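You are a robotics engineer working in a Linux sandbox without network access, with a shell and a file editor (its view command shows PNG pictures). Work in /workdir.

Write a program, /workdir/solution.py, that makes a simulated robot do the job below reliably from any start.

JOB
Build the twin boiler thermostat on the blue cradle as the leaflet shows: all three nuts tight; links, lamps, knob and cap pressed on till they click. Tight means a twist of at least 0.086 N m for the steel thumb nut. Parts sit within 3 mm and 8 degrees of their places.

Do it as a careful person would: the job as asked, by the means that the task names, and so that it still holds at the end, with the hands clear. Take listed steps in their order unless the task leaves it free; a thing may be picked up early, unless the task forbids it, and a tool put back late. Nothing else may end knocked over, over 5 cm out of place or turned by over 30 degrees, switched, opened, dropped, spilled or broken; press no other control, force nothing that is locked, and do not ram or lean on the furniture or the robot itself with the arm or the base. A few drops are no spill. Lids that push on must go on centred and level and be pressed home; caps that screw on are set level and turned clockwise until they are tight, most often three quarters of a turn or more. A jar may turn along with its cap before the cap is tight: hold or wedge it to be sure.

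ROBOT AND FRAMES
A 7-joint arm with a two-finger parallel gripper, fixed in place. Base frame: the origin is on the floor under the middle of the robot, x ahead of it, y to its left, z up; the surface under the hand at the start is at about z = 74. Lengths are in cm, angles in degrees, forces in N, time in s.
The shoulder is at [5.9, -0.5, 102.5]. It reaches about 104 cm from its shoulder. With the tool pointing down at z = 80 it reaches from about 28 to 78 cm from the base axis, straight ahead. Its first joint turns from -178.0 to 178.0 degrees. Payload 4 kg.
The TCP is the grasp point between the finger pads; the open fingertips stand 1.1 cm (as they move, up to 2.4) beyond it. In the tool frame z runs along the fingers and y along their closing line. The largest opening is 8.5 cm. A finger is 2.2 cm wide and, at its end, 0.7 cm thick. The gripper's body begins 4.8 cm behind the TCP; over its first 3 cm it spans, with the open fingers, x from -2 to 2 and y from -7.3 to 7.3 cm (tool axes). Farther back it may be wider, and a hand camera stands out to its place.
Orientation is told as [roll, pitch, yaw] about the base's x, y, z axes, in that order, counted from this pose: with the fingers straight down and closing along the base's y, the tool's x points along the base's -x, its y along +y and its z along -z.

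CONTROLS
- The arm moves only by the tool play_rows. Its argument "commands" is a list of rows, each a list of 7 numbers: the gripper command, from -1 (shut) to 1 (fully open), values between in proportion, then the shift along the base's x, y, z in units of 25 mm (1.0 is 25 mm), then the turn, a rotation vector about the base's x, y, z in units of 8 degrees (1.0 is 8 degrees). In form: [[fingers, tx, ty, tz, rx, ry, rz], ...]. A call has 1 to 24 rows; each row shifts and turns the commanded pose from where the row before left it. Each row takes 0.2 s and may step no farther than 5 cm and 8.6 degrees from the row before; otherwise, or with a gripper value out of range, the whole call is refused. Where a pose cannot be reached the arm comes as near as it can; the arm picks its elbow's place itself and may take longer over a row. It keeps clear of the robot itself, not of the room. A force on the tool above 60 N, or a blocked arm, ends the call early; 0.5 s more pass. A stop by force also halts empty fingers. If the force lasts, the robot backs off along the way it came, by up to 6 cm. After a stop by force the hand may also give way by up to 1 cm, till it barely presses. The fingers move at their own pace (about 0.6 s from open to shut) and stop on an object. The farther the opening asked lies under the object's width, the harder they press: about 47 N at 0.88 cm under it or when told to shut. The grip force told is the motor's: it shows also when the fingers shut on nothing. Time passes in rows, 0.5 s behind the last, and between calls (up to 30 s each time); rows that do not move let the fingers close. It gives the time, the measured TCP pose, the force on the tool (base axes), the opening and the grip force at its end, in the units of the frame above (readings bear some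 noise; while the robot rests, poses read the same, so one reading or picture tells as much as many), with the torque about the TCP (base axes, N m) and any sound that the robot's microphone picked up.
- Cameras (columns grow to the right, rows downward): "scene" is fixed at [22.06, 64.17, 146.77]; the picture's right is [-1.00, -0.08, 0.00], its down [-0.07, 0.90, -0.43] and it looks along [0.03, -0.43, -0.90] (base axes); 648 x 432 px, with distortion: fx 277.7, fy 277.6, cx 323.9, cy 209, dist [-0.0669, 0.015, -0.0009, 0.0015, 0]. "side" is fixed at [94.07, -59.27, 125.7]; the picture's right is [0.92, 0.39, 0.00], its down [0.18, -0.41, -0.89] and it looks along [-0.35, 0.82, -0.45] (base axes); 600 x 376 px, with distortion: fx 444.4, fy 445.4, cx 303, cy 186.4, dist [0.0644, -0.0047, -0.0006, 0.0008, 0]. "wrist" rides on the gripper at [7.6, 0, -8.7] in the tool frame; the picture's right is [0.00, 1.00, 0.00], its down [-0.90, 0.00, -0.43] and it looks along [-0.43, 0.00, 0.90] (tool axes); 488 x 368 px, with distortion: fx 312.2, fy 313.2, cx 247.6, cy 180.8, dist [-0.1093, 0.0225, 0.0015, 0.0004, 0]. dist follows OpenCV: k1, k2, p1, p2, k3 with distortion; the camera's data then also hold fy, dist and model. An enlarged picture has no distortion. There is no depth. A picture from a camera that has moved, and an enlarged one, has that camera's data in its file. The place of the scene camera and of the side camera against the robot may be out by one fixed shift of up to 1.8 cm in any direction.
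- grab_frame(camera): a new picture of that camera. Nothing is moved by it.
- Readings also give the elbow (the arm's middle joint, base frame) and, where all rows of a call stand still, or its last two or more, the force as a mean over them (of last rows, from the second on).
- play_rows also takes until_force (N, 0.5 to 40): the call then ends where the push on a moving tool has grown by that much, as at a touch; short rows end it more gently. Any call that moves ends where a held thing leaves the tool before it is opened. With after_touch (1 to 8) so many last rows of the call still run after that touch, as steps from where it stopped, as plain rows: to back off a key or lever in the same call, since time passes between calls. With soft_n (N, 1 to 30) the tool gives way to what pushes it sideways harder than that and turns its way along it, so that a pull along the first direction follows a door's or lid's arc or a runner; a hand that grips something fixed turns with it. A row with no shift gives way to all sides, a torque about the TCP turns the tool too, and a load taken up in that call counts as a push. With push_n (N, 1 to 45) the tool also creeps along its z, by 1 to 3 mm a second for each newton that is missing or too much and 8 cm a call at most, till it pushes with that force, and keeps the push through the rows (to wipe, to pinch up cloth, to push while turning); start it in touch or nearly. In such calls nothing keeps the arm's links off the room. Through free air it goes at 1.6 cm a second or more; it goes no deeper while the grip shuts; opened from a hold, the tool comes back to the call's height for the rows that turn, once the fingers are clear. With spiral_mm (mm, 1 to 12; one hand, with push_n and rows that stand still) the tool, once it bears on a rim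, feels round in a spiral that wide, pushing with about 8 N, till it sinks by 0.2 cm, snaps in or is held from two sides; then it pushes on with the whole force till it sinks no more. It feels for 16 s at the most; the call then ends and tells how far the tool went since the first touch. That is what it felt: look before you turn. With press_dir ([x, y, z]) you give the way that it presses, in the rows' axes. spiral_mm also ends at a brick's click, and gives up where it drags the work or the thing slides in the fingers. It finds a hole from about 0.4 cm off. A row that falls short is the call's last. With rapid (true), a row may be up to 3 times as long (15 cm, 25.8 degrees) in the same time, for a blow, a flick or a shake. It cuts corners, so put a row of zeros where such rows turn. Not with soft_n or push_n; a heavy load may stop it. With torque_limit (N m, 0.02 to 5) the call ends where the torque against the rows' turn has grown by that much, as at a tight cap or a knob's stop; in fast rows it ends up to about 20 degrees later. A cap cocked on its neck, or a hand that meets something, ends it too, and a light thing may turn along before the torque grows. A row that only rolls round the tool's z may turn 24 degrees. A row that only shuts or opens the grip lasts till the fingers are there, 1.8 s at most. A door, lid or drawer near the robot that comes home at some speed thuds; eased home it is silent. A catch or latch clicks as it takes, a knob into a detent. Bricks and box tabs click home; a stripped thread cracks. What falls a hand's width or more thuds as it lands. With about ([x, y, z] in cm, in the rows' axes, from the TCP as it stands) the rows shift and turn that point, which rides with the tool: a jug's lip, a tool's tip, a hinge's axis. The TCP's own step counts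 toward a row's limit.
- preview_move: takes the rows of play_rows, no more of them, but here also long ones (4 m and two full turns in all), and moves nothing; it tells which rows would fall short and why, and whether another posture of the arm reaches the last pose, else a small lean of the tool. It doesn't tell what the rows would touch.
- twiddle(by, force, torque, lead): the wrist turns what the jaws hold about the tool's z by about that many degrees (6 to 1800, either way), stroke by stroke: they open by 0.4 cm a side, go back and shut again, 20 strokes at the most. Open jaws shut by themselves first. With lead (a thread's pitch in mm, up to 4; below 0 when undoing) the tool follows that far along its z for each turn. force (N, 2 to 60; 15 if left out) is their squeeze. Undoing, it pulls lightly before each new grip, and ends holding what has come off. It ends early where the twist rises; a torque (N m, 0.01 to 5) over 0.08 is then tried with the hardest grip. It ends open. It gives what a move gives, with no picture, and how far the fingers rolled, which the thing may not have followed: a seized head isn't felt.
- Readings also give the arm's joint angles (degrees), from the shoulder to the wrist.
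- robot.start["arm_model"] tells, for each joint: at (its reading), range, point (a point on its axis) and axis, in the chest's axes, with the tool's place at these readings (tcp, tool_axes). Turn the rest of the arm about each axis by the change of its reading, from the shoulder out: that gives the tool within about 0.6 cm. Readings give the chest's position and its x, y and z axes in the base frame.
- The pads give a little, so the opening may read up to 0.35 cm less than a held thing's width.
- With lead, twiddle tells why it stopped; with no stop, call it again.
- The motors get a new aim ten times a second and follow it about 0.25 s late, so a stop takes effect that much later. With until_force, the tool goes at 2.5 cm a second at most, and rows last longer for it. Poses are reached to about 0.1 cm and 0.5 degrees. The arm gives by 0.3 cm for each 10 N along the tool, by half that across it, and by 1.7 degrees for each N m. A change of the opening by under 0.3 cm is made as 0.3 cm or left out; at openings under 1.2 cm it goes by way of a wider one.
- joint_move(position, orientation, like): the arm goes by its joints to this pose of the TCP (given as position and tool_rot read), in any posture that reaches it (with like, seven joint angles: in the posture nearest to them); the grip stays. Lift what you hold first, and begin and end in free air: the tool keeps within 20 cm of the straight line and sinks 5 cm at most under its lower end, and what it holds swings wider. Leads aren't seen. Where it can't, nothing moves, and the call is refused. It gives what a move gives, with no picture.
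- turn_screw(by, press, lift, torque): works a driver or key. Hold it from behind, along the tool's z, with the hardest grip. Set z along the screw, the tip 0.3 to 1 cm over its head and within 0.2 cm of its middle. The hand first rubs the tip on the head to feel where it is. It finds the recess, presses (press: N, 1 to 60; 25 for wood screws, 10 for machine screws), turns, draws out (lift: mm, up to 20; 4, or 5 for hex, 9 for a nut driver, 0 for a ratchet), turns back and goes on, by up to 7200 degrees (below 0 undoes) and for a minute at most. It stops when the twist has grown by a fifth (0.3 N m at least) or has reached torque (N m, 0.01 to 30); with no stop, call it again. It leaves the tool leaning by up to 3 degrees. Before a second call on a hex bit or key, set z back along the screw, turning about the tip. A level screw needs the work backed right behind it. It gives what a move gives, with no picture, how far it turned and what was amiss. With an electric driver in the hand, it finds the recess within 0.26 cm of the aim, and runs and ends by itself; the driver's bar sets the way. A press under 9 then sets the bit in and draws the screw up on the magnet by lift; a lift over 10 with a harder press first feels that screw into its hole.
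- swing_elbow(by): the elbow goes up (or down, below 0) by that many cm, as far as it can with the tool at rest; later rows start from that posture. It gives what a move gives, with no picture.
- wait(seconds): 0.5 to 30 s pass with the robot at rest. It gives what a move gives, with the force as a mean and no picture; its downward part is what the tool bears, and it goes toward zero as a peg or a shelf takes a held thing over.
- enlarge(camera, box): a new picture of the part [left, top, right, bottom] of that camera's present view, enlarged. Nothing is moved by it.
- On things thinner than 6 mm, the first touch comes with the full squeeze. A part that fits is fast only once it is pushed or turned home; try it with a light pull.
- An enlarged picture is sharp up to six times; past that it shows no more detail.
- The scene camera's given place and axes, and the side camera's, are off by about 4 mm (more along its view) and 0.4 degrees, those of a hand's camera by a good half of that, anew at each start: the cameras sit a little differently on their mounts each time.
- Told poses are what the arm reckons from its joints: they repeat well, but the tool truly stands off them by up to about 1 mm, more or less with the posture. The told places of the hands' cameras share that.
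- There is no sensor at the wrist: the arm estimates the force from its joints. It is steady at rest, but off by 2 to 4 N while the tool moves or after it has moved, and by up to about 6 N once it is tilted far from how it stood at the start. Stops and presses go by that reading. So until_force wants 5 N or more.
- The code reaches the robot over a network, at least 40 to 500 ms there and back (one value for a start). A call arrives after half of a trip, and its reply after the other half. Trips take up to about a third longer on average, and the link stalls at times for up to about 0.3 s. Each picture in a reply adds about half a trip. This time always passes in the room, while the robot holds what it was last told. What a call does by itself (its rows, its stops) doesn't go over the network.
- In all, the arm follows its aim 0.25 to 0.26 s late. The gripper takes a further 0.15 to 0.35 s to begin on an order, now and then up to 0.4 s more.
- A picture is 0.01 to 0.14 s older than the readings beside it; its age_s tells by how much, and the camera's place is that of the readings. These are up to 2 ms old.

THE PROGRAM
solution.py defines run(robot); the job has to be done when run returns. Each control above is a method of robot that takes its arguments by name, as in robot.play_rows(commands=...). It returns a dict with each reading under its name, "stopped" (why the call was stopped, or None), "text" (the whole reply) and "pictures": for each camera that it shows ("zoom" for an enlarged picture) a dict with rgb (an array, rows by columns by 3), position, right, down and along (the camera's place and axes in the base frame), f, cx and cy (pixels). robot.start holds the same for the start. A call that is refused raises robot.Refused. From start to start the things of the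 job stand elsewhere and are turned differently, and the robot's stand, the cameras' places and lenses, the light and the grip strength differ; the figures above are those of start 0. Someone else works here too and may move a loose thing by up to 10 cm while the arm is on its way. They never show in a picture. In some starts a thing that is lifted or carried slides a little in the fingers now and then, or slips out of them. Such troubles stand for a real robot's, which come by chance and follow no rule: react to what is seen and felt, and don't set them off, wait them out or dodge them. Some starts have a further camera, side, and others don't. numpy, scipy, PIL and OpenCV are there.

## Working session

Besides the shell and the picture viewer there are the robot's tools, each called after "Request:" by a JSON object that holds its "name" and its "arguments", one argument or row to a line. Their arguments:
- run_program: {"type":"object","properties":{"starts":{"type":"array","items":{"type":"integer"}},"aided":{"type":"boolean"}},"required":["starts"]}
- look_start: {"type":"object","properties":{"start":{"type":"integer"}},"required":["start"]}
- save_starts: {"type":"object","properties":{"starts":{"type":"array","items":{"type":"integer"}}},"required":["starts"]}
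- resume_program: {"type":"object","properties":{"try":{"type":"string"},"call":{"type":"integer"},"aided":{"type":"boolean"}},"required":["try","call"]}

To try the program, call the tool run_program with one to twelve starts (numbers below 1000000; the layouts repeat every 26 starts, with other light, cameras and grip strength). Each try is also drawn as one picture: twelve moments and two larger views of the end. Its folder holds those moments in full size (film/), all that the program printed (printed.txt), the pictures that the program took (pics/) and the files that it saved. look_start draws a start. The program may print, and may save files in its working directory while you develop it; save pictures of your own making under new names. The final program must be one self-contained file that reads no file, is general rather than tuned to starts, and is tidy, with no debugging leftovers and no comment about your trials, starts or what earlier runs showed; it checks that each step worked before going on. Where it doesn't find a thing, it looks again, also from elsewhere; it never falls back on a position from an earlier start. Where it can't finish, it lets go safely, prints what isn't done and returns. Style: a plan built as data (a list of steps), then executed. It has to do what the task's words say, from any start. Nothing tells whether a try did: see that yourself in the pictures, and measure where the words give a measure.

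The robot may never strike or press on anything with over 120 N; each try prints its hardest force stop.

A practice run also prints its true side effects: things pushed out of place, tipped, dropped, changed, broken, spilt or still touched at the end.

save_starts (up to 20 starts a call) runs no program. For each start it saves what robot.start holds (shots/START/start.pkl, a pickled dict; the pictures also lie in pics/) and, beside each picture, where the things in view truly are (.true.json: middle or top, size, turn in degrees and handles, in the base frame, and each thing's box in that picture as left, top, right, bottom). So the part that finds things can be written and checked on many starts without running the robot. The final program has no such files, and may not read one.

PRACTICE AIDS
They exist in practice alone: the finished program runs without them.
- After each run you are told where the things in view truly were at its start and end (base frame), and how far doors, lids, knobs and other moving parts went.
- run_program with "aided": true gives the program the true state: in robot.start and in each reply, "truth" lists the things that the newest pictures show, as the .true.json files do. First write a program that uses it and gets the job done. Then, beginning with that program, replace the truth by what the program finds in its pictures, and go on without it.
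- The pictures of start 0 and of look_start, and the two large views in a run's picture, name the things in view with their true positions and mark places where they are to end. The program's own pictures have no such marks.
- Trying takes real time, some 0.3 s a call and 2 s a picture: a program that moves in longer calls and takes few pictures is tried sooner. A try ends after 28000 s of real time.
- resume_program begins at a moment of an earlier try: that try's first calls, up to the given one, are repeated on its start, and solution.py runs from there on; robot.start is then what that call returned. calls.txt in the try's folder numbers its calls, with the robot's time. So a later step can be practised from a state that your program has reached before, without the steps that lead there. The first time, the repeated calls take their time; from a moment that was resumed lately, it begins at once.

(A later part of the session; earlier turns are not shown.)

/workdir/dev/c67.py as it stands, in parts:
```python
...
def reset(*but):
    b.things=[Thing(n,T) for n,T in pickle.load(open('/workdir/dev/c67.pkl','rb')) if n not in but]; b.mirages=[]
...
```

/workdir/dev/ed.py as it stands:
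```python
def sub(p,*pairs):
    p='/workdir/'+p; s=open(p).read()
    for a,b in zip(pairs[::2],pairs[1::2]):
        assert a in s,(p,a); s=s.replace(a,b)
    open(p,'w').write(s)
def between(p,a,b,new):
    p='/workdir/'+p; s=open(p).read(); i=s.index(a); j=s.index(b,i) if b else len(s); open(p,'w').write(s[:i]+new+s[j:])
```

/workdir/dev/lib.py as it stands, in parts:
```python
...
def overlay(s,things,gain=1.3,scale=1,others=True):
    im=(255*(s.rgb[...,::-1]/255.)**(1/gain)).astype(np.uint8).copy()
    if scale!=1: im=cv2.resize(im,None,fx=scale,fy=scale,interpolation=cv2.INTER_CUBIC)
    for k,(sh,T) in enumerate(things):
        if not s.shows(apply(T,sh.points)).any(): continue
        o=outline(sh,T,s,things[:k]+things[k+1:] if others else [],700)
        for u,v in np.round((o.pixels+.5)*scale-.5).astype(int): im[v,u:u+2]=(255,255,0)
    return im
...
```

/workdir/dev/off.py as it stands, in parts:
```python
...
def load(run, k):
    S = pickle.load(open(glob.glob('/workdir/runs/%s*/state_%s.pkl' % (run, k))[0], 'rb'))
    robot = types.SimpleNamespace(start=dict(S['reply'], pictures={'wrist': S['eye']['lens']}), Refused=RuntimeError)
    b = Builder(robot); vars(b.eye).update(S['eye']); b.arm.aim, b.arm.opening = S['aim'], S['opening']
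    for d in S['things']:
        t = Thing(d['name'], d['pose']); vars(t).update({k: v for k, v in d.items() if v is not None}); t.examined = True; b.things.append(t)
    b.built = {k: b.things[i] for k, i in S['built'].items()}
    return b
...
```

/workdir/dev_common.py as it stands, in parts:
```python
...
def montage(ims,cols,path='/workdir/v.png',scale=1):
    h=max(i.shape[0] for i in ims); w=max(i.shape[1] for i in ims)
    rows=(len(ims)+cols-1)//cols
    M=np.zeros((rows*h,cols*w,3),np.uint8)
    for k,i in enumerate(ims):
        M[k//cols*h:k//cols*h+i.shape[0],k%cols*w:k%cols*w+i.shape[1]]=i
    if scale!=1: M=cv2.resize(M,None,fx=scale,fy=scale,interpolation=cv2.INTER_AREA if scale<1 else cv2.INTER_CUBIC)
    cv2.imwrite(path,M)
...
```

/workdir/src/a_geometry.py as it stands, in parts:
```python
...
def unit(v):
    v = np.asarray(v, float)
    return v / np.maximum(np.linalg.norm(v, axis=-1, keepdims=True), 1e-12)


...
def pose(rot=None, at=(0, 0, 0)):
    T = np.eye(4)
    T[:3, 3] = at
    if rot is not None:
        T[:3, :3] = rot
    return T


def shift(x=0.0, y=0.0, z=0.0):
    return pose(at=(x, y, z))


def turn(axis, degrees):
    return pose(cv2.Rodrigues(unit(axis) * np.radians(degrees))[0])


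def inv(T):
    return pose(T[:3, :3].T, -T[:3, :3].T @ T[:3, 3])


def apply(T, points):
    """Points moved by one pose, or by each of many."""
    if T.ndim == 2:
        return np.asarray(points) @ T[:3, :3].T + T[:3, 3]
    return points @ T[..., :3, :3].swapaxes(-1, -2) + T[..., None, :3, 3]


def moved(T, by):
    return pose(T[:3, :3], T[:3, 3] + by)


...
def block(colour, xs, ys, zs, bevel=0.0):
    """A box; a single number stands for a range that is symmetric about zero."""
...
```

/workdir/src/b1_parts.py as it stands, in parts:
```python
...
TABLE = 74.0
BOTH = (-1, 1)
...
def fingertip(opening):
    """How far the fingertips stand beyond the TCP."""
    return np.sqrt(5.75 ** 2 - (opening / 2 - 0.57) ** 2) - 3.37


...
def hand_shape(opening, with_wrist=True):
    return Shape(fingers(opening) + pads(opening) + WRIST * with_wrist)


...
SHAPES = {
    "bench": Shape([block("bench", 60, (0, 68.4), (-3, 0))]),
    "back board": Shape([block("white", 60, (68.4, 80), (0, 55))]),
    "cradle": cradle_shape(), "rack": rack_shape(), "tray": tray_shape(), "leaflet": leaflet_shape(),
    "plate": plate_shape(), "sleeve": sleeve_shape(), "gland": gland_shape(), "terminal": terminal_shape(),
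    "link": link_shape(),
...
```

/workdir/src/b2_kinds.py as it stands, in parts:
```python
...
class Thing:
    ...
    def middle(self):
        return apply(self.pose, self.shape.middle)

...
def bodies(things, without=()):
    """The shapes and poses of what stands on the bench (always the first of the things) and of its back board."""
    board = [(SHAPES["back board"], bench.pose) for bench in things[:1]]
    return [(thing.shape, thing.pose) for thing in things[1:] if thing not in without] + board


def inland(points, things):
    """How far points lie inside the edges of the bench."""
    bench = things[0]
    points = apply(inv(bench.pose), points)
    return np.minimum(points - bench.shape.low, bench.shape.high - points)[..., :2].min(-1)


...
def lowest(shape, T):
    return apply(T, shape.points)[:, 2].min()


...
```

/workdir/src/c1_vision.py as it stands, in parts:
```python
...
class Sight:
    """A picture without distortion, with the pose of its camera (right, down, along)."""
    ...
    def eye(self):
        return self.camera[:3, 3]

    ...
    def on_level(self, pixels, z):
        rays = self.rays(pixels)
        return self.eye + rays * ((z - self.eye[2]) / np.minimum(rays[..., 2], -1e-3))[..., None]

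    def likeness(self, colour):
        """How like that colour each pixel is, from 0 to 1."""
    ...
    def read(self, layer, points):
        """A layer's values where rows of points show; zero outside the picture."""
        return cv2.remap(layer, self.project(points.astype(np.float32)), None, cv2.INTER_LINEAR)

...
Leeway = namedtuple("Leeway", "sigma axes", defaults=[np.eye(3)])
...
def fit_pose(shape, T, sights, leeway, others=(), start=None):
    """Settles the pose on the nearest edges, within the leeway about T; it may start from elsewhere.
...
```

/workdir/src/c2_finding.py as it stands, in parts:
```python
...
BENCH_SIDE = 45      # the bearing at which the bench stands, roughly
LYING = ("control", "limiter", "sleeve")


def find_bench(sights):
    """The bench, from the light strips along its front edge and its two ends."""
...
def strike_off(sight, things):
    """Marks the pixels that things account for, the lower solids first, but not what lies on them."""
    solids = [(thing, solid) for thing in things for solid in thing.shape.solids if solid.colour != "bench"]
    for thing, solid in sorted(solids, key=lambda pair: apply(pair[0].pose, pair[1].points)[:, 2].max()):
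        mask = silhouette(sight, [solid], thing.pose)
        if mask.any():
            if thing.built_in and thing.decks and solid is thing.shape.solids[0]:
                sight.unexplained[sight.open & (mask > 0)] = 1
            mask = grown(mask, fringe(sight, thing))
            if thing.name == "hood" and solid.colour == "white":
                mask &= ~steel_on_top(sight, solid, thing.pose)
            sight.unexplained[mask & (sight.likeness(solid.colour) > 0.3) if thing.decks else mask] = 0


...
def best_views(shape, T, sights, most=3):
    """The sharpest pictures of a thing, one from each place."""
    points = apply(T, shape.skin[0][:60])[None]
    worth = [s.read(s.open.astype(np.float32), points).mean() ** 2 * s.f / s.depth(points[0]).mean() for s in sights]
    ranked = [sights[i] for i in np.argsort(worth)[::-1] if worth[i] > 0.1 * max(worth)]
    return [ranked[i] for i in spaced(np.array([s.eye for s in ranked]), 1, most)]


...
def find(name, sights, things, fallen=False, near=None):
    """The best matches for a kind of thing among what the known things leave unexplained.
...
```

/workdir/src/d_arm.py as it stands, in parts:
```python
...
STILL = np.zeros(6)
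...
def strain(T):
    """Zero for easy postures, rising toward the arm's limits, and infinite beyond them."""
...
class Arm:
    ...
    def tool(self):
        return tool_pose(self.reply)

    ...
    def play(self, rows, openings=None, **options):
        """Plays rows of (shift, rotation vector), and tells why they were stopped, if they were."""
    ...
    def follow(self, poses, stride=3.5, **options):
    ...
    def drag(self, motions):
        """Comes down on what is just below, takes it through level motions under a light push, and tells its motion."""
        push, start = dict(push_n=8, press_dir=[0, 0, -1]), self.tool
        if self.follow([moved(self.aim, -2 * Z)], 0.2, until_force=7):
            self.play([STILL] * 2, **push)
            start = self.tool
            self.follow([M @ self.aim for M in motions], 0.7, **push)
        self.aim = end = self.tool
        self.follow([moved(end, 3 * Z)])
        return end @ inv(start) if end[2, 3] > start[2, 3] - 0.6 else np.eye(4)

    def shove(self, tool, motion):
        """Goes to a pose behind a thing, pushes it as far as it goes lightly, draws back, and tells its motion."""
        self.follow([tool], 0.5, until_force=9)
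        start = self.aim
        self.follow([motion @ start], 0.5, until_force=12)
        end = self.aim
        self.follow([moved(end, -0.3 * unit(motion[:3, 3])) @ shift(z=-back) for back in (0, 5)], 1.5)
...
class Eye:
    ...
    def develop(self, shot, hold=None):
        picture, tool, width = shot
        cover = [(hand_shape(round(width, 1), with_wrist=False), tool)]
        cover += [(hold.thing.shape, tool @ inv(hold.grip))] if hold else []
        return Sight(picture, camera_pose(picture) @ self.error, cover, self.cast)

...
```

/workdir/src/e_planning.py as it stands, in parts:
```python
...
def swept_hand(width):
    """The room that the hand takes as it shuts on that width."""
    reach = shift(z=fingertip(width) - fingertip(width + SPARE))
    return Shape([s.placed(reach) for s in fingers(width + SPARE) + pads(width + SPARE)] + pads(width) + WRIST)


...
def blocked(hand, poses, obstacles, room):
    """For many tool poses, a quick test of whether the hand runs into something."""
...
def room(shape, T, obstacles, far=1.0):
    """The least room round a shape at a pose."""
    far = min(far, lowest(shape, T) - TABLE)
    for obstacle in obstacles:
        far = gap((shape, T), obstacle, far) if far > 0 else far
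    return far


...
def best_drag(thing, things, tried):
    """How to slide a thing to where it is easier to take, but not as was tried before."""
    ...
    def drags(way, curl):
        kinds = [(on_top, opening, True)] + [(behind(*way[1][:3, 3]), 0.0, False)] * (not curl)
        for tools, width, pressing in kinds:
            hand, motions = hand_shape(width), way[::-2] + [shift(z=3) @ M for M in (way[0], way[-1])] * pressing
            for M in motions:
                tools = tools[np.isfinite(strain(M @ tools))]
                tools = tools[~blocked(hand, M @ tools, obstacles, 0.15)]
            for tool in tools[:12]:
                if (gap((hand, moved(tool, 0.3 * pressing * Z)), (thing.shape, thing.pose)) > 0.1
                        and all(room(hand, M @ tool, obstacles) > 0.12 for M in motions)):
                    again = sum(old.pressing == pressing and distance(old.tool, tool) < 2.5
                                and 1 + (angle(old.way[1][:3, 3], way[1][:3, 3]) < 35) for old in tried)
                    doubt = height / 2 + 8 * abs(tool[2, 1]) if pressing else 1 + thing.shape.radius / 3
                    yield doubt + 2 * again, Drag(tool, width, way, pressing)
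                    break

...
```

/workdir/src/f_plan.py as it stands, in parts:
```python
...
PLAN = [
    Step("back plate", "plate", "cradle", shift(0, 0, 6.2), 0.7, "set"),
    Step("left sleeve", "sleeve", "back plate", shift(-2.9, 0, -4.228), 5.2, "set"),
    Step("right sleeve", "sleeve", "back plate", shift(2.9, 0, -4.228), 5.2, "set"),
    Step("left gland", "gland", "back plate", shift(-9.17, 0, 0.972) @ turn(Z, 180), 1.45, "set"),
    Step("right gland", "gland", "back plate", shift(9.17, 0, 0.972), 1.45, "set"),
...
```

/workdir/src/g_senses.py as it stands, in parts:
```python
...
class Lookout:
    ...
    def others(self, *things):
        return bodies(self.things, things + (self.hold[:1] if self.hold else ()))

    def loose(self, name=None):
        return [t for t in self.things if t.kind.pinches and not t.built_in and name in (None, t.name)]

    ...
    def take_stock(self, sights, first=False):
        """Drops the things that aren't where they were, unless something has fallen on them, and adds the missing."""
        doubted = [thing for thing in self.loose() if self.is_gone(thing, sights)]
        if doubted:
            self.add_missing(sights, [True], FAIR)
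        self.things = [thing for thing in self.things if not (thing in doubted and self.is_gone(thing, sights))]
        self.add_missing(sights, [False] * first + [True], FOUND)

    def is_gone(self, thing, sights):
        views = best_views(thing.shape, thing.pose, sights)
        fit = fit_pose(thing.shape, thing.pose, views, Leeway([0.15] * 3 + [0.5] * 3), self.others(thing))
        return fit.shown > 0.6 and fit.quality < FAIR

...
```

```bash
cd /workdir; sed -n 84,147p src/d_arm.py; cat dev/tail.py | head -90; cat build.sh
```

```text
    def call(self, control, **arguments):
        self.reply = getattr(self.robot, control)(**arguments)
        sounds = " ".join(line for line in self.reply["text"].splitlines() if line.startswith("heard"))
        self.clicked |= "snap" in sounds or "click" in sounds
        return self.reply

    def play(self, rows, openings=None, **options):
        """Plays rows of (shift, rotation vector), and tells why they were stopped, if they were."""
        fingers = np.clip(2 * np.array(openings or [self.opening] * len(rows)) / OPEN - 1, -1, 1)
        commands = np.c_[fingers, np.array(rows) / [2.5, 2.5, 2.5, 8, 8, 8]].tolist()
        for first in range(0, len(commands), 24):
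            if self.call("play_rows", commands=commands[first:first + 24], **options)["stopped"]:
                self.aim = self.tool
                break
        return self.reply["stopped"]

    def follow(self, poses, stride=3.5, **options):
        rows = []
        for T in poses:
            leg = np.r_[T[:3, 3] - self.aim[:3, 3], turn_between(self.aim, T)]
            count = int(max(norm(leg[:3]) / stride, norm(leg[3:]) / 8)) + 1
            rows += [leg / count] * count
            self.aim = T
        stopped = self.play(rows, **options)
        if not options:
            # The aim follows the readings, but for a share of what friction in the joints explains.
            lack, twist = self.aim[:3, 3] - self.tool[:3, 3], turn_between(self.tool, self.aim)
            self.aim = moved(spun(self.tool, twist * 0.3 / max(norm(twist), 0.45), self.tool[:3, 3]),
                             lack * 0.06 / max(norm(lack), 0.09))
        return stopped

    def grip(self, opening):
        opening = float(np.clip(opening, 0, OPEN))
        if opening != self.opening:
            self.opening = opening
            self.play([STILL] * 2)

    def unwind(self, T):
        """Goes to a pose by the joints, in the posture that has the elbow on top."""
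        pan, _, roll, bend, _ = posture(T)[1]
        angles = Rotation.from_matrix((T @ DOWN)[:3, :3]).as_euler("xyz", degrees=True).tolist()
        try:
            self.call("joint_move", position=T[:3, 3].tolist(), orientation=angles,
                      like=[pan, 30, 0, 90, roll, bend, wrap(angles[2] + 180 - pan)])
        except self.robot.Refused:
            pass
        self.aim = self.tool

    def ease_off(self, home):
        """Rises till the hand bears on nothing, but does not pull at a thing that is home."""
        risen = False
        for _ in range(10):
            height, push = self.tool[2, 3], self.reply["wrist_force"][2]
            if push < 5 and (risen or home):
                break
            self.play([np.r_[0, 0, max(0.028 * push, 0.08), 0, 0, 0]])
            risen = self.tool[2, 3] > height + 0.03
        self.aim = self.tool

    def feel_in(self, width):
        """Feels round for the hole under a held thing and pushes it in; tells if the hole was felt."""
        self.play([STILL] * 3, push_n=12, spiral_mm=10 * width, press_dir=[0, 0, -1])
        return "two sides" in self.reply["text"]



# ===== DEV ONLY =====
import pickle, time, sys, traceback
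np.set_printoptions(precision=2, suppress=True, linewidth=200)
LOG = open('log.txt', 'w', buffering=1); T0 = time.time(); STATE = dict(calls=0, pic=0, depth=0)
def log(*a): print(' ' * STATE['depth'] + ' '.join(str(x) for x in a), file=LOG)
def rel(A, B): D = inv(A) @ B; return np.r_[D[:3, 3], turn_between(np.eye(4), D)]
class Spy:
    def __init__(s, r): s.r, s.start, s.Refused = r, r.start, r.Refused
    def __getattr__(s, k):
        def f(**a):
            if time.time() - T0 > DEV.get('limit', 1e9): print('LIMIT'); raise Stop()
            r = getattr(s.r, k)(**a); STATE['calls'] += 1
            if k != 'enlarge':
                o = {x: y for x, y in a.items() if x != 'commands'}
                extra = [l for l in r['text'].split('\n') if l.split(':')[0] not in ('t', 'position', 'tool_rot', 'wrist_force', 'moment', 'width', 'grip_force', 'joint angles', 'elbow', 'chest position', 'chest axes', 'mean force') and not l.startswith('joints allow')]
                log('#%d' % STATE['calls'], k[:4], len(a.get('commands', ())), o or '', 't%.0f' % r['t'], r['position'], 'e', (STATE['b'].arm.aim[:3, 3] - r['position']), 'F', r['wrist_force'], 'w', r['width'], r['grip_force'], 'j3 %.0f' % r['joint angles'][2], ' '.join(extra).replace('the force on the tool changed by as much as was asked', 'TOUCH').replace("; the commanded pose now lies on the row's line, as far along as the tool got", '')[:500])
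            return r
        return f
def _wrap(cls, name):
    f = getattr(cls, name)
    def g(self, *a, **k):
        if name not in ('lower', 'inspect', 'gone_astray'): log('>', name, *[getattr(x, 'label', None) or x.name for x in a if hasattr(x, 'name') or hasattr(x, 'label')], '(%.0fs)' % (time.time() - T0)); STATE['depth'] += 1
        try: r = f(self, *a, **k)
        except Trouble as e: log('!', name, e); raise
        finally: STATE['depth'] -= 1
        if isinstance(r, (float, bool, np.floating, np.bool_)): log('=', name, round(float(r), 2))
        return r
    setattr(cls, name, g)
for _c in (Lookout, Handler, Builder):
    for _n in list(vars(_c)):
        if _n in ('survey', 'look_round', 'examine', 'make_room', 'drag', 'take', 'bring', 'lower', 'put', 'press', 'screw', 'do', 'inspect', 'withdraw', 'carry', 'gone_astray'): _wrap(_c, _n)
_fit, _find = fit_pose, find
def fit_pose(shape, T, sights, leeway, others=(), start=None):
    r = _fit(shape, T, sights, leeway, others, start)
    name = next((k for k, v in SHAPES.items() if v is shape), None)
    for s in sights if not STATE.get('quiet') and name and len(sights) <= 2 and STATE['b'].built and not STATE.get('stock') else ():
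        STATE['pic'] += 1
        im = (255 * (s.rgb[..., ::-1] / 255.) ** (1 / 1.4)).astype(np.uint8).copy()
        for u, v in outline(shape, r.pose, s, others).pixels.round().astype(int): im[v, u:u + 2] = (255, 255, 0)
        cv2.putText(im, '%d %s q%.2f s%.2f' % (STATE['pic'], name, r.quality, r.support), (3, 14), 0, .5, (0, 255, 255))
        cv2.imwrite('f%03d.jpg' % STATE['pic'], im)
        if DEV.get('keep'): pickle.dump(dict(name=name, T=T, pose=r.pose, rgb=s.rgb, f=s.f, cx=s.centre[0], cy=s.centre[1], camera=s.camera, tool=s.cover[0][1], width=STATE['b'].arm.width, cast=STATE['b'].eye.cast, leeway=tuple(leeway), others=[(next(k for k, v in SHAPES.items() if v is a), b) for a, b in others]), open('f%03d.pkl' % STATE['pic'], 'wb'))
        m = apply(T, shape.middle)
        log('f%03d' % STATE['pic'], name, 'q%.2f s%.2f v%.2f' % (r.quality, r.support, r.shown), np.r_[(apply(r.pose, shape.middle) - m) @ leeway.axes, turn_between(T, r.pose) @ leeway.axes])
    return r
def find(name, sights, things, *a, **k):
    STATE['quiet'] = True
    try: M = _find(name, sights, things, *a, **k)
    finally: STATE['quiet'] = False
    log('find', name, a[:1], [round(f.quality, 2) for f in M[:3]], *((apply(M[0].pose, SHAPES[name].middle), M[0].pose[2, :3]) if M else ()))
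    return M
def save(b, tag):
    pickle.dump(dict(calls=STATE['calls'], things=[dict(vars(t), kind=None, shape=None) for t in b.things], built={k: b.things.index(t) for k, t in b.built.items()}, aim=b.arm.aim, opening=b.arm.opening,
                     eye={k: v for k, v in vars(b.eye).items() if k != 'arm'}, reply={k: v for k, v in b.arm.reply.items() if k != 'pictures'}), open('state_%s.pkl' % tag, 'wb'))
    log('STATE', tag, 'call', STATE['calls'])
_stock = Lookout.take_stock
def take_stock(self, sights, first=False):
    STATE['stock'] = True; before = list(self.things)
    if DEV.get('keep') and not first: pickle.dump(dict(sights=[dict(rgb=s.rgb, f=s.f, cx=s.centre[0], cy=s.centre[1], camera=s.camera, tool=s.cover[0][1], width=8.5, cast=self.eye.cast) for s in sights], things=[(t.name, t.pose, t.built_in) for t in self.things]), open('stock%03d.pkl' % STATE['calls'], 'wb'))
    _stock(self, sights, first); STATE['stock'] = False
    log('stock: dropped', [t.name for t in before if t not in self.things], 'missing', [k for k, v in KINDS.items() if sum(t.name == k for t in self.things) < v.count])
Lookout.take_stock = take_stock
_do, _init, _run = Builder.do, Builder.__init__, run
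class Stop(BaseException): pass
def do(self, step, *a):
    k = STATE['k'] = PLAN.index(step)
    if k < DEV.get('first', 0) or k not in DEV.get('only', range(99)): return
    if STATE.get('saved') != k and not self.hold and self.built: save(self, k); STATE['saved'] = k
    if k >= DEV.get('stop', 99): raise Stop()
    return _do(self, step, *a)
_bring, _follow = Handler.bring, Arm.follow
def bring(self, seat):
    k = STATE['k']; dice = STATE.setdefault('dice', np.random.default_rng(int(abs(self.eye.lens['rgb'].sum())) + DEV.get('seed', 0)))
    if k in DEV.get('drop', ()) and STATE.setdefault('dropped', []).count(k) < DEV.get('times', 1):
        STATE['dropped'].append(k); STATE['slip'] = dice.random() < DEV.get('chance', 1)
    return _bring(self, seat)
def follow(self, poses, stride=3.5, **o):
    if STATE.get('slip') and len(poses) > 2 and STATE['b'].hold:
        STATE['slip'] = False; i = min(int(STATE['dice'].integers(-len(poses) // 4, len(poses))), len(poses) - 1); i = max(i, 0)
        _follow(self, poses[:i + 1]); w = self.opening; log('DROP', i, len(poses), self.tool[:3, 3]); print('DROP', PLAN[STATE['k']].label)
        self.grip(w + 2.4); self.grip(w); poses = poses[i:]
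    return _follow(self, poses, stride, **o)
Handler.bring, Arm.follow = bring, follow
_complete = Builder.complete
def complete(self, step):
    if _complete(self, step): return True
    if 'drop' not in DEV or any(s.holder == step.label for s in PLAN): return False
    print('SKIP', step.label); log('SKIP', step.label)
#!/bin/bash
# ./build.sh            -> final solution.py
# ./build.sh "dict(..)" [extra.py] -> with the dev tail
cd /workdir
cat src/*.py > solution.py
if [ -n "$1" ]; then printf '\n\nDEV = %s\n' "$1" >> solution.py; cat dev/tail.py $2 >> solution.py; fi
python3 -c "import ast;ast.parse(open('solution.py').read())"
```

```bash
cd /workdir; sed -n 1,32p src/b2_kinds.py | cut -c1-150; cat > dev/f67.py <<'EOF'
from dev.lib import *
things=[]
for n,T,bi in pickle.load(open('/workdir/dev/d67.pkl','rb')): t=Thing(n,T); t.built_in=bi; things.append(t)
th=[t for t in things if t.name=='sleeve'][0]; rack=[t for t in things if t.name=='rack'][0]; obs=bodies(things,[th])
Ri=inv(rack.pose)
# direct grips across the corners, fine tilts
head=apply(th.pose,5.64*Z); ax=th.pose[:3,2]*[1,1,0]; ax=unit(ax); side=np.cross(Z,ax)
best=[]
for tilt in range(0,46,5):
  for lean in range(-20,21,5):
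    for yaw in range(-30,31,10):
      for flip in (1,-1):
        for out in (0,0.3,0.6,0.9):
          for h in (0.15,0.3,0.5):
            R=turn(Z,yaw)@turn(ax,lean)@turn(side,-tilt)@pose(np.c_[np.cross(flip*side,-Z),flip*side,-Z],np.zeros(3))
            hand=swept_hand(2.0)
            T=moved(R,head*[1,1,0]+out*ax-fingertip(2.0)*R[:3,2]); T=moved(T,(TABLE+h-lowest(hand,T))*Z)
            s=strain(T)
            if np.isfinite(s) and not blocked(hand,T[None],obs,0.05)[0]:
                best.append((round(float(s),2),tilt,lean,yaw,flip,out,h,round(room(hand,T,obs),2)))
print(len(best)); print(sorted(best,key=lambda b:(abs(b[3]),b[0]))[:30])
EOF
time python3 -m dev.f67
```

```text
# A pinch closes along an axis of the thing, at that width, on a face or a line. The face is the
# ranges of x, y and z that the pads may touch. Without an axis it closes from any side.
# A toll makes it a second choice.
Pinch = namedtuple("Pinch", "axis width face toll")


def pinch(axis, width, xs=0.0, ys=0.0, zs=0.0, toll=0.0):
    return Pinch(axis, width, np.array([r if np.ndim(r) else (-r, r) for r in (xs, ys, zs)], float), toll)


def thermostat_pinches(stem):
    return [pinch(Y, 4.25, xs=1.5, zs=(0.2, 2.6)), pinch(X, 3.4, ys=1.9, zs=(0.2, 2.1)), stem]


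# The fold is how often a thing looks the same in a turn about its z; a round thing has 0.
# Decks are the heights on it at which other things may lie. A dial is round, but keeps its turn.
# Turned over, a thing looks plainly different, or "nearly" or "wholly" alike but does not fit so,
# or is "the same".
Kind = namedtuple("Kind", "count fold pinches decks dial turned_over", defaults=[(), (), False, None])
KINDS = {
    "bench": Kind(1, 1, decks=[0.0]), "cradle": Kind(1, 2, decks=[0.8, 6.2]), "tray": Kind(1, 2, decks=[0.4]),
    "rack": Kind(1, 1, decks=[6.18]), "leaflet": Kind(1, 1),
    "hood": Kind(1, 1, [pinch(Y, 5.8, xs=10, zs=(0, 5.6)), pinch(Z, 5.6, 10, 2.9, (2.8, 2.8))], [5.6]),
    "plate": Kind(1, 2, [pinch(Y, 5.78, xs=10, zs=(0, 0.97)), pinch(Z, 0.97, 4.5, 2.88, (0.49, 0.49)),
                         pinch(None, 0.71, zs=(2.4, 4.3), toll=4)], [0.97]),
    "control": Kind(1, 2, thermostat_pinches(pinch(None, 0.6, zs=(3.5, 5.9))), [2.6]),
    "limiter": Kind(1, 2, thermostat_pinches(pinch(None, 1.0, zs=(2.6, 5.4))), [2.6]),
    "bar": Kind(1, 2, [pinch(Y, 2.0, xs=4.4, zs=(0, 0.79)), pinch(Z, 0.79, 4.4, 1.0, (0.4, 0.4))], [0.79],
                turned_over="the same"),
    "sleeve": Kind(2, 6, [pinch(Y, 1.72, xs=0.5, zs=(5.2, 6.05)), pinch(None, 1.18, zs=(0.2, 5.2))]),
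506
[(0.0, 15, 20, 0, -1, 0.6, 0.15, -0.24), (0.0, 15, 20, 0, -1, 0.6, 0.3, -0.2), (0.0, 15, 20, 0, -1, 0.6, 0.5, -0.13), (0.01, 15, 20, 0, -1, 0.9, 0.15, -0.05), (0.01, 15, 20, 0, -1, 0.9, 0.3, 0.03), (0.01, 15, 20, 0, -1, 0.9, 0.5, 0.09), (0.13, 20, 10, 0, 1, 0.6, 0.5, -0.3), (0.13, 20, 10, 0, -1, 0.6, 0.5, -0.3), (0.17, 20, 10, 0, 1, 0.9, 0.5, -0.05), (0.17, 20, 10, 0, -1, 0.9, 0.5, -0.05), (0.18, 15, 20, 0, 1, 0.6, 0.15, -0.24), (0.18, 15, 20, 0, 1, 0.6, 0.3, -0.2), (0.18, 15, 20, 0, 1, 0.6, 0.5, -0.13), (0.19, 15, 20, 0, 1, 0.9, 0.15, -0.05), (0.19, 15, 20, 0, 1, 0.9, 0.3, 0.03), (0.19, 15, 20, 0, 1, 0.9, 0.5, 0.09), (0.2, 15, 15, 0, -1, 0.6, 0.15, -0.05), (0.2, 15, 15, 0, -1, 0.6, 0.3, -0.0), (0.2, 15, 15, 0, -1, 0.6, 0.5, 0.06), (0.23, 10, 20, 0, -1, 0, 0.15, -0.15), (0.23, 10, 20, 0, -1, 0, 0.3, -0.08), (0.23, 10, 20, 0, -1, 0, 0.5, -0.03), (0.25, 15, 15, 0, -1, 0.9, 0.15, 0.15), (0.25, 15, 15, 0, -1, 0.9, 0.3, 0.2), (0.26, 15, 15, 0, 1, 0.6, 0.15, -0.05), (0.26, 15, 15, 0, 1, 0.6, 0.3, -0.0), (0.26, 15, 15, 0, 1, 0.6, 0.5, 0.06), (0.26, 15, 15, 0, -1, 0.9, 0.5, 0.3), (0.29, 10, 20, 0, -1, 0.3, 0.15, 0.1), (0.29, 10, 20, 0, -1, 0.3, 0.3, 0.14)]
real	0m6.956s
user	0m5.686s
sys	0m0.157s
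```

```bash
cd /workdir; sed -n 75,92p src/c1_vision.py; grep -n "^def fit_pose" -A62 src/c1_vision.py; cat > dev/g67.py <<'EOF'
from dev.c67 import *
reset('sleeve','plate')
cr=[t for t in b.things if t.name=='cradle'][0]; cr.built_in=True
pl=Thing('plate',cr.pose@PLAN[0].seat); pl.built_in=True; b.things.append(pl)
i=names.index('142'); sights=[b.eye.develop(s) for s in shots[i:i+21]]
for s in sights: strike_off(s,b.things)
M=find('sleeve',sights,b.things,True)
for f in M[:8]: print(round(f.quality,2),round(f.support,2),apply(f.pose,SHAPES['sleeve'].middle),f.pose[:3,2],round(float(inland(apply(f.pose,SHAPES['sleeve'].middle),b.things)),1))
ims=[]
for ns,near in (((174,),(-14,62,74)),((217,),(-14,62,74)),((268,),(5,80,74)),((350,),(-14,62,74))):
    ss=[S(n) for n in ns]; strike_off(ss[0],b.things)
    c=ss[0].on_level(ss[0].size/2,TABLE+.6)
    M=find('sleeve',ss,b.things,True,c)
    for f in M[:2]: print(ns,round(f.quality,2),round(f.support,2),apply(f.pose,SHAPES['sleeve'].middle),f.pose[:3,2],round(float(inland(apply(f.pose,SHAPES['sleeve'].middle),b.things)),1))
    ims.append(overlay(ss[0],[(SHAPES['sleeve'],f.pose) for f in M[:1]]+[(SHAPES['bench'],b.things[0].pose)]))
    for c in ('brass','cream'): ims.append(np.dstack([np.uint8(255*ss[0].likeness(c))]*3))
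montage(ims,6)
EOF
time python3 -m dev.g67
```

```text
        if colour not in self.layers:
            pale, deep, darkest, brightest = map(np.float32, COLOURS[colour])
            tint, light = self.tones[..., :2] - pale, self.tones[..., 2]
            nearest = (tint @ (deep - pale) / norm(deep - pale) ** 2).clip(0, 1)[..., None] * (deep - pale)
            slack = 0.04 + 0.09 * np.linalg.norm(pale + nearest, axis=-1)
            misfit = ((tint - nearest) ** 2).sum(-1) / slack ** 2
            misfit += ((light - light.clip(darkest, brightest)) / 0.15) ** 2
            glare = (light > 5.35) * (colour in ("brass", "copper", "cream"))
            if colour == "black":
                glare = (light < 4.9) & ((self.tones[..., :2] ** 2).sum(-1) < 0.01)
            self.layers[colour] = np.maximum(1 / (1 + (misfit / 3) ** 3), 0.55 * glare).astype(np.float32)
        return self.layers[colour]

    def read(self, layer, points):
        """A layer's values where rows of points show; zero outside the picture."""
        return cv2.remap(layer, self.project(points.astype(np.float32)), None, cv2.INTER_LINEAR)

    def evidence(self, colour):
210:def fit_pose(shape, T, sights, leeway, others=(), start=None):
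211-    """Settles the pose on the nearest edges, within the leeway about T; it may start from elsewhere.
212-
213-    The shape may show a little larger or smaller than it is, which makes a seventh unknown.
214-    """
215-    pivot, prior = apply(T, shape.middle), np.diag(1 / np.r_[leeway.sigma, 0.02 / shape.radius] ** 2)
216-    now = T if start is None else start
217-    for width in (4, 3, 2, 2, 1.5):
218-        rows = []
219-        middle = apply(now, shape.middle)
220-        for sight in sights:
221-            rim = outline(shape, now, sight, others)
222-            if len(rim.points) > 5:
223-                scale = sight.f / sight.depth(middle)
224-                level = int(width * scale > 150)
225-                offsets, strength = sight.nearest_edges(rim.pixels, rim.normals, width, level)
226-                blur = np.hypot(0.3 * width * 2 ** level, 0.008 * scale)
227-                arms = rim.points - middle
228-                slopes = np.c_[rim.slopes @ leeway.axes, np.radians(np.cross(arms, rim.slopes)) @ leeway.axes,
229-                               (arms * rim.slopes).sum(1)]
230-                rows.append(np.c_[slopes / blur, offsets / blur, strength, rim.weight])
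231-        if not rows:
232-            return Fit(T, 0.0, 0.0, 0.0)
233-        slopes, (offsets, strength, weight) = np.vstack(rows)[:, :7], np.vstack(rows)[:, 7:].T
234-        gone = np.r_[(middle - pivot) @ leeway.axes, turn_between(T, now) @ leeway.axes, 0]
235-        trust = strength ** 2 * weight * min(1, 60 / weight.sum())
236-        step = np.zeros(7)
237-        for _ in range(5):
238-            weighted = slopes.T * trust / (1 + ((offsets - slopes @ step) / 1.5) ** 2) ** 2
239-            step = np.linalg.solve(weighted @ slopes + prior, weighted @ offsets - prior @ gone)
240-        now = stepped(now, step[:6], leeway.axes, middle)[0]
241-    support = weight @ (np.minimum(strength / 0.5, 1) / (1 + ((offsets - slopes @ step) / 2) ** 4)) / weight.sum()
242-    faces = [(s, *surface(shape, now, s, others)) for s in sights]
243-    colour = sum(np.sum(colour_match(s, apply(now, p)[None], c)) for s, p, c, _ in faces)
244-    colour /= max(sum(len(face[1]) for face in faces), 1)
245-    return Fit(now, float(np.sqrt(support * colour)), support, max(face[3] for face in faces))
246-
247-
248-def find_pose(shape, T, sights, leeway, others=()):
249-    return fit_pose(shape, T, sights, leeway, others, search_pose(shape, T, sights, leeway, others))
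250-
251-
252-def camera_error(shots):
253-    """The hand camera's true pose in its told frame, from where pictures show the open pads."""
254-    sights = [Sight(picture, inv(tool) @ camera_pose(picture)) for picture, tool in shots]
255-    seen = find_pose(Shape(pads(OPEN)), np.eye(4), sights, Leeway([0.25, 0.25, 0.3, 0.1, 0.03, 0.15]))
256-    return inv(sights[0].camera) @ inv(seen.pose) @ sights[0].camera
0.71 0.54 [ 6.28 62.12 74.69] [0.97 0.23 0.06] 12.4
0.71 0.54 [ 6.28 62.12 74.69] [0.97 0.23 0.06] 12.4
0.71 0.52 [ 6.27 62.11 74.7 ] [0.97 0.23 0.06] 12.4
0.68 0.5 [ 6.22 62.12 74.63] [0.97 0.23 0.06] 12.3
0.68 0.5 [ 6.22 62.12 74.63] [0.97 0.23 0.06] 12.3
0.47 0.28 [ 6.53 62.05 74.79] [-0.9  -0.42  0.05] 12.5
0.47 0.3 [ 6.43 62.02 74.75] [-0.88 -0.47  0.06] 12.4
0.47 0.3 [ 6.43 62.02 74.75] [-0.88 -0.47  0.06] 12.4
(174,) 0.39 0.76 [-11.05  66.39  72.03] [0.71 0.7  0.  ] 0.2
(174,) 0.31 0.34 [-9.8  67.07 74.51] [0.69 0.72 0.05] 0.6
(217,) 0.4 0.82 [-10.97  66.41  72.15] [0.71 0.7  0.02] 0.3
(217,) 0.4 0.82 [-10.97  66.41  72.15] [0.71 0.7  0.02] 0.3
(268,) 0.38 0.6 [ 8.96 85.85 74.26] [0.71 0.7  0.05] 0.6
(268,) 0.33 0.62 [ 8.68 85.61 73.98] [0.71 0.7  0.01] 0.6
(350,) 0.44 0.7 [-9.35 67.83 72.85] [0.71 0.67 0.24] 0.4
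(350,) 0.34 0.36 [-9.41 67.48 74.4 ] [0.7  0.71 0.05] 0.6
real	0m12.259s
user	0m10.356s
sys	0m0.565s
```

View /workdir/v.png

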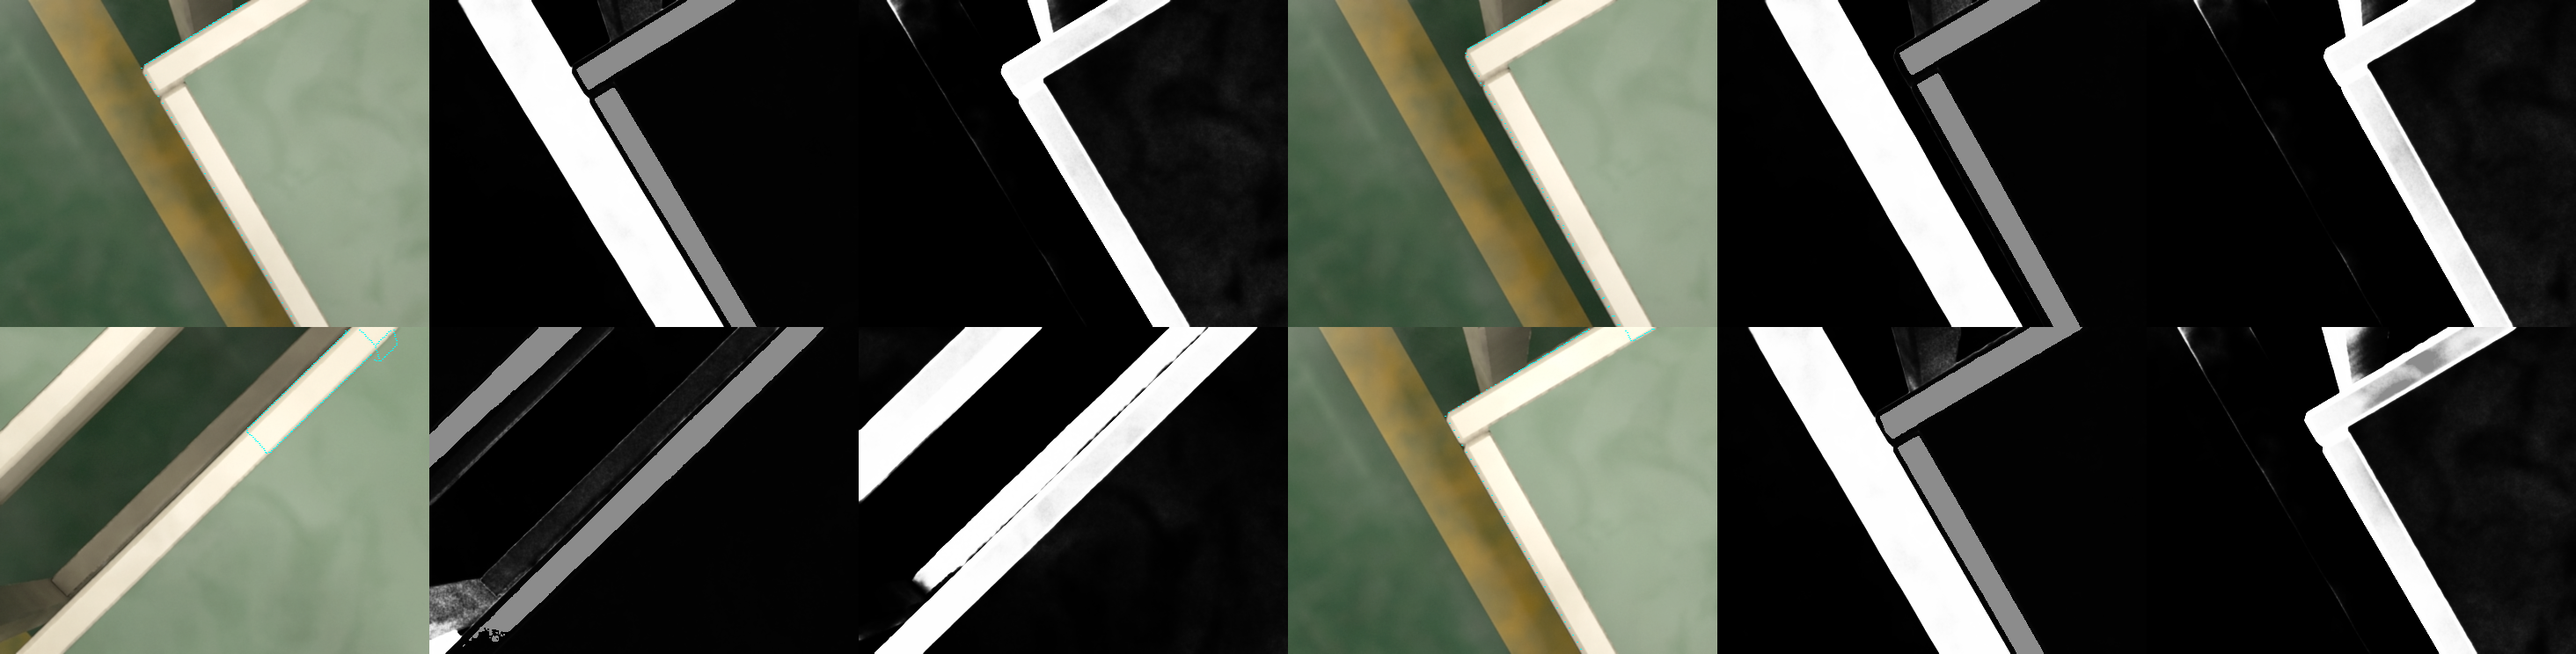

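```bash
cd /workdir; cp -r src dev/src_063; python3 - <<'EOF'
exec(open('/workdir/dev/ed.py').read())
sub('src/c2_finding.py',
'''LYING = ("control", "limiter", "sleeve")
''','''LYING = ("control", "limiter", "sleeve")
STRIPS = ([block("cream", (x, x + 10), (-0.6, 1.8), (-0.1, 0)) for x in range(-60, 60, 10)]
          + [block("cream", (58.2 * s, 60.6 * s), (y, y + 10), (-0.1, 0)) for s in BOTH for y in range(0, 70, 10)])
''',
'''for solid in thing.shape.solids if solid.colour != "bench"]''','''for solid in (STRIPS if thing.name == "bench" else thing.shape.solids)]''')
sub('src/d_arm.py',
'''        """Comes down on what is just below, takes it through level motions under a light push, and tells its motion."""
        push, start = dict(push_n=8, press_dir=[0, 0, -1]), self.tool
        if self.follow([moved(self.aim, -2 * Z)], 0.2, until_force=7):
            self.play([STILL] * 2, **push)
            start = self.tool
            self.follow([M @ self.aim for M in motions], 0.7, **push)
        self.aim = end = self.tool
        self.follow([moved(end, 3 * Z)])
        return end @ inv(start) if end[2, 3] > start[2, 3] - 0.6 else np.eye(4)
''','''        """Comes down on what is just below, takes it through level motions under a light push, and tells its motion.

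        It stops as soon as the fingertips sink, lest they drag something else along.
        """
        push, done = dict(push_n=8, press_dir=[0, 0, -1]), np.eye(4)
        if self.follow([moved(self.aim, -2 * Z)], 0.2, until_force=7):
            self.play([STILL] * 2, **push)
            start, aim = self.tool, self.aim
            for motion in motions:
                if self.follow([motion @ aim], 0.6, **push) or self.tool[2, 3] < start[2, 3] - SINKING:
                    break
                done = self.tool @ inv(start)
        self.aim = self.tool
        self.follow([moved(self.aim, 3 * Z)])
        return done
''')
sub('src/e_planning.py',
'''                        and all(room(hand, M @ tool, obstacles) > 0.12 for M in motions)):''',
'''                        and all(room(hand, M @ moved(tool, -SINKING * pressing * Z), obstacles) > 0.12 for M in motions)):''')
sub('src/g_senses.py',
'''        doubted = [thing for thing in self.loose() if self.is_gone(thing, sights)]
''','''        movable = self.loose() + [thing for thing in self.things if thing.name in ("rack", "tray")]
        doubted = [thing for thing in movable if self.is_gone(thing, sights)]
''')
EOF
sed -n 1,20p src/d_arm.py; grep -n "^def block" -A8 src/*.py
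```

```text
# ---------------------------------------------------------------------------------------------
# The arm
# ---------------------------------------------------------------------------------------------
UPPER_ARM, FOREARM, HAND = 42.08, 31.44, 30.95
SHOULDER = np.array([6.0, 0.0, 102.5])
DOWN = turn(Y, 180)
OPEN = 8.5
STILL = np.zeros(6)


class Trouble(Exception):
    """Something did not go as it should; the step may be tried again."""


def camera_pose(picture):
    axes = np.array([picture["right"], picture["down"], picture["along"]]).T
    return pose(Rotation.from_matrix(axes).as_matrix(), picture["position"])


def tool_pose(reply):
src/a_geometry.py:132:def block(colour, xs, ys, zs, bevel=0.0):
src/a_geometry.py-133-    """A box; a single number stands for a range that is symmetric about zero."""
src/a_geometry.py-134-    (x0, x1), (y0, y1), (z0, z1) = [sorted(r) if np.ndim(r) else (-r, r) for r in (xs, ys, zs)]
src/a_geometry.py-135-
src/a_geometry.py-136-    def ring(z, inset, cut=0.0):
src/a_geometry.py-137-        a, b, c, d = x0 + inset, x1 - inset, y0 + inset, y1 - inset
src/a_geometry.py-138-        if not cut:
src/a_geometry.py-139-            return [(a, c, z), (b, c, z), (b, d, z), (a, d, z)]
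src/a_geometry.py-140-        return [(a + cut, c, z), (b - cut, c, z), (b, c + cut, z), (b, d - cut, z),
--
src/e_planning.py:26:def blocked(hand, poses, obstacles, room):
src/e_planning.py-27-    """For many tool poses, a quick test of whether the hand runs into something."""
src/e_planning.py-28-    hit = np.zeros(len(poses), bool)
src/e_planning.py-29-    for shape, T in obstacles:
src/e_planning.py-30-        reach = shape.radius + 7 + 2 * (apply(T, shape.points)[:, 2].max() - TABLE)
src/e_planning.py-31-        near = ~hit & (np.linalg.norm(poses[:, :3, 3] - apply(T, shape.middle), axis=1) < reach)
src/e_planning.py-32-        if not near.any():
src/e_planning.py-33-            continue
src/e_planning.py-34-        points = apply((inv(T) @ poses[near]).astype(np.float32), feelers(hand))
```

```bash
cd /workdir; python3 - <<'EOF'
exec(open('/workdir/dev/ed.py').read())
sub('src/d_arm.py','''STILL = np.zeros(6)
''','''STILL = np.zeros(6)
SINKING = 0.4        # how far the fingertips sink before they count as having slid off a thing
''')
sub('src/e_planning.py',
'''                        and all(room(hand, M @ moved(tool, -SINKING * pressing * Z), obstacles) > 0.12 for M in motions)):''',
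'''                        and all(room(hand, shift(z=-SINKING * pressing) @ M @ tool, obstacles) > 0.1 for M in motions)):''')
EOF
awk 'length>120{print FILENAME": "FNR}' src/*.py
cat > dev/h67.py <<'EOF'
from dev.lib import *
things=[]
for n,T,bi in pickle.load(open('/workdir/dev/d67.pkl','rb')): t=Thing(n,T); t.built_in=bi; things.append(t)
th=[t for t in things if t.name=='sleeve'][0]; rack=[t for t in things if t.name=='rack'][0]; obs=bodies(things,[th])
tried=[]
for k in range(5):
    t0=time.time(); d=best_drag(th,things,tried)
    if not d: print('none'); break
    R=inv(rack.pose)@d.tool; print(R[:3,3],R[:3,2],R[:3,1],d.pressing,(inv(rack.pose)[:3,:3]@d.way[-1][:3,3]),round(time.time()-t0)); tried.append(d)
EOF
python3 -m dev.h67; python3 -m dev.g67 | tail -5
```

```text
[-12.94   5.98   4.05] [-0.08  0.49 -0.87] [0.99 0.16 0.  ] True [7.88 7.67 0.  ] 6
[-12.94   5.98   4.05] [-0.08  0.49 -0.87] [0.99 0.16 0.  ] True [0.5  4.97 0.  ] 6
[-12.94   5.98   4.05] [-0.08  0.49 -0.87] [0.99 0.16 0.  ] True [7.88 7.67 0.  ] 7
[-19.68  10.92   3.87] [-0.7   0.51 -0.5 ] [ 0.41 -0.29 -0.87] True [ 8.77 12.17  0.  ] 8
[-12.94   5.98   4.05] [-0.08  0.49 -0.87] [0.99 0.16 0.  ] True [0.5  4.97 0.  ] 8
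0.47 0.3 [ 6.43 62.02 74.75] [-0.88 -0.47  0.06] 12.4
0.47 0.3 [ 6.43 62.02 74.75] [-0.88 -0.47  0.06] 12.4
0.47 0.3 [ 6.41 62.05 74.63] [-0.89 -0.46  0.05] 12.4
0.4 0.25 [ 8.74 62.72 77.11] [-0.  0. -1.] 14.5
(174,) 0.19 0.13 [-7.18 57.46 74.72] [-0.92  0.38  0.05] -0.4
```

```bash
cd /workdir; ls runs/*/stock*.pkl | wc -l; cat > dev/i67.py <<'EOF'
from dev.c67 import *
import random
fs=sorted(glob.glob('/workdir/runs/0[45]*/stock*.pkl')); random.seed(1); random.shuffle(fs)
out=[]
for f in fs[:90]:
    D=pickle.load(open(f,'rb'))
    sights=[Sight(p,p['camera'],[(hand_shape(8.5,False),p['tool'])],p['cast']) for p in D['sights']]
    b.things=[]
    for n,T,bi in D['things']: t=Thing(n,T); t.built_in=bi; b.things.append(t)
    for t in b.things:
        if t.name in('rack','tray'):
            views=best_views(t.shape,t.pose,sights)
            fit=fit_pose(t.shape,t.pose,views,Leeway([0.15]*3+[0.5]*3),b.others(t))
            if fit.shown>0.6: out.append((round(fit.quality,2),round(float(fit.shown),2),t.name,f[14:]))
print(len(out)); [print(o) for o in sorted(out)[:10]]
for label,sel in (('round',shots[names.index('136'):][:3]),('survey',shots[names.index('142'):][:21])):
    reset('sleeve','plate')
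    cr=[t for t in b.things if t.name=='cradle'][0]; cr.built_in=True
    pl=Thing('plate',cr.pose@PLAN[0].seat); pl.built_in=True; b.things.append(pl)
    before=list(b.things); t0=time.time()
    b.take_stock([b.eye.develop(s) for s in sel])
    print(label,'dropped',[t.name for t in before if t not in b.things],'added',[(t.name,t.middle.round(1),t.pose[2,:3].round(2)) for t in b.things if t not in before],round(time.time()-t0))
EOF
time python3 -m dev.i67
```

```text
517
31
(0.59, 0.65, 'tray', '047_start4/stock133.pkl')
(0.74, 0.73, 'tray', '047_start4/stock161.pkl')
(0.78, 0.68, 'tray', '050_start10/stock257.pkl')
(0.79, 0.61, 'tray', '044_start24/stock088.pkl')
(0.79, 0.88, 'tray', '047_start9/stock108.pkl')
(0.79, 0.88, 'tray', '050_start7/stock609.pkl')
(0.79, 0.88, 'tray', '050_start7/stock811.pkl')
(0.8, 0.72, 'tray', '050_start20/stock1046.pkl')
(0.8, 0.77, 'tray', '054_start5/stock116.pkl')
(0.8, 0.81, 'tray', '050_start17/stock351.pkl')
round dropped ['green lamp', 'red lamp'] added [('sleeve', array([ 6.4, 61.6, 74.7]), array([-0.  , -1.  ,  0.05])), ('sleeve', array([37.2, 75. , 77.1]), array([-0.02, -0.18, -0.98])), ('green lamp', array([34.9, 71. , 75.3]), array([0., 0., 1.])), ('red lamp', array([37.8, 67.2, 74.7]), array([ 0.03, -0.06,  1.  ]))] 4
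survey dropped ['green lamp', 'red lamp'] added [('sleeve', array([ 6.3, 62.1, 74.7]), array([-0.86, -0.5 ,  0.05])), ('sleeve', array([37.2, 75.9, 73.4]), array([-0.39,  0.22,  0.9 ])), ('green lamp', array([ 2.4, 48.1, 75.4]), array([ 0.01, -0.4 ,  0.92]))] 10
real	0m32.048s
user	0m30.791s
sys	0m0.924s
```

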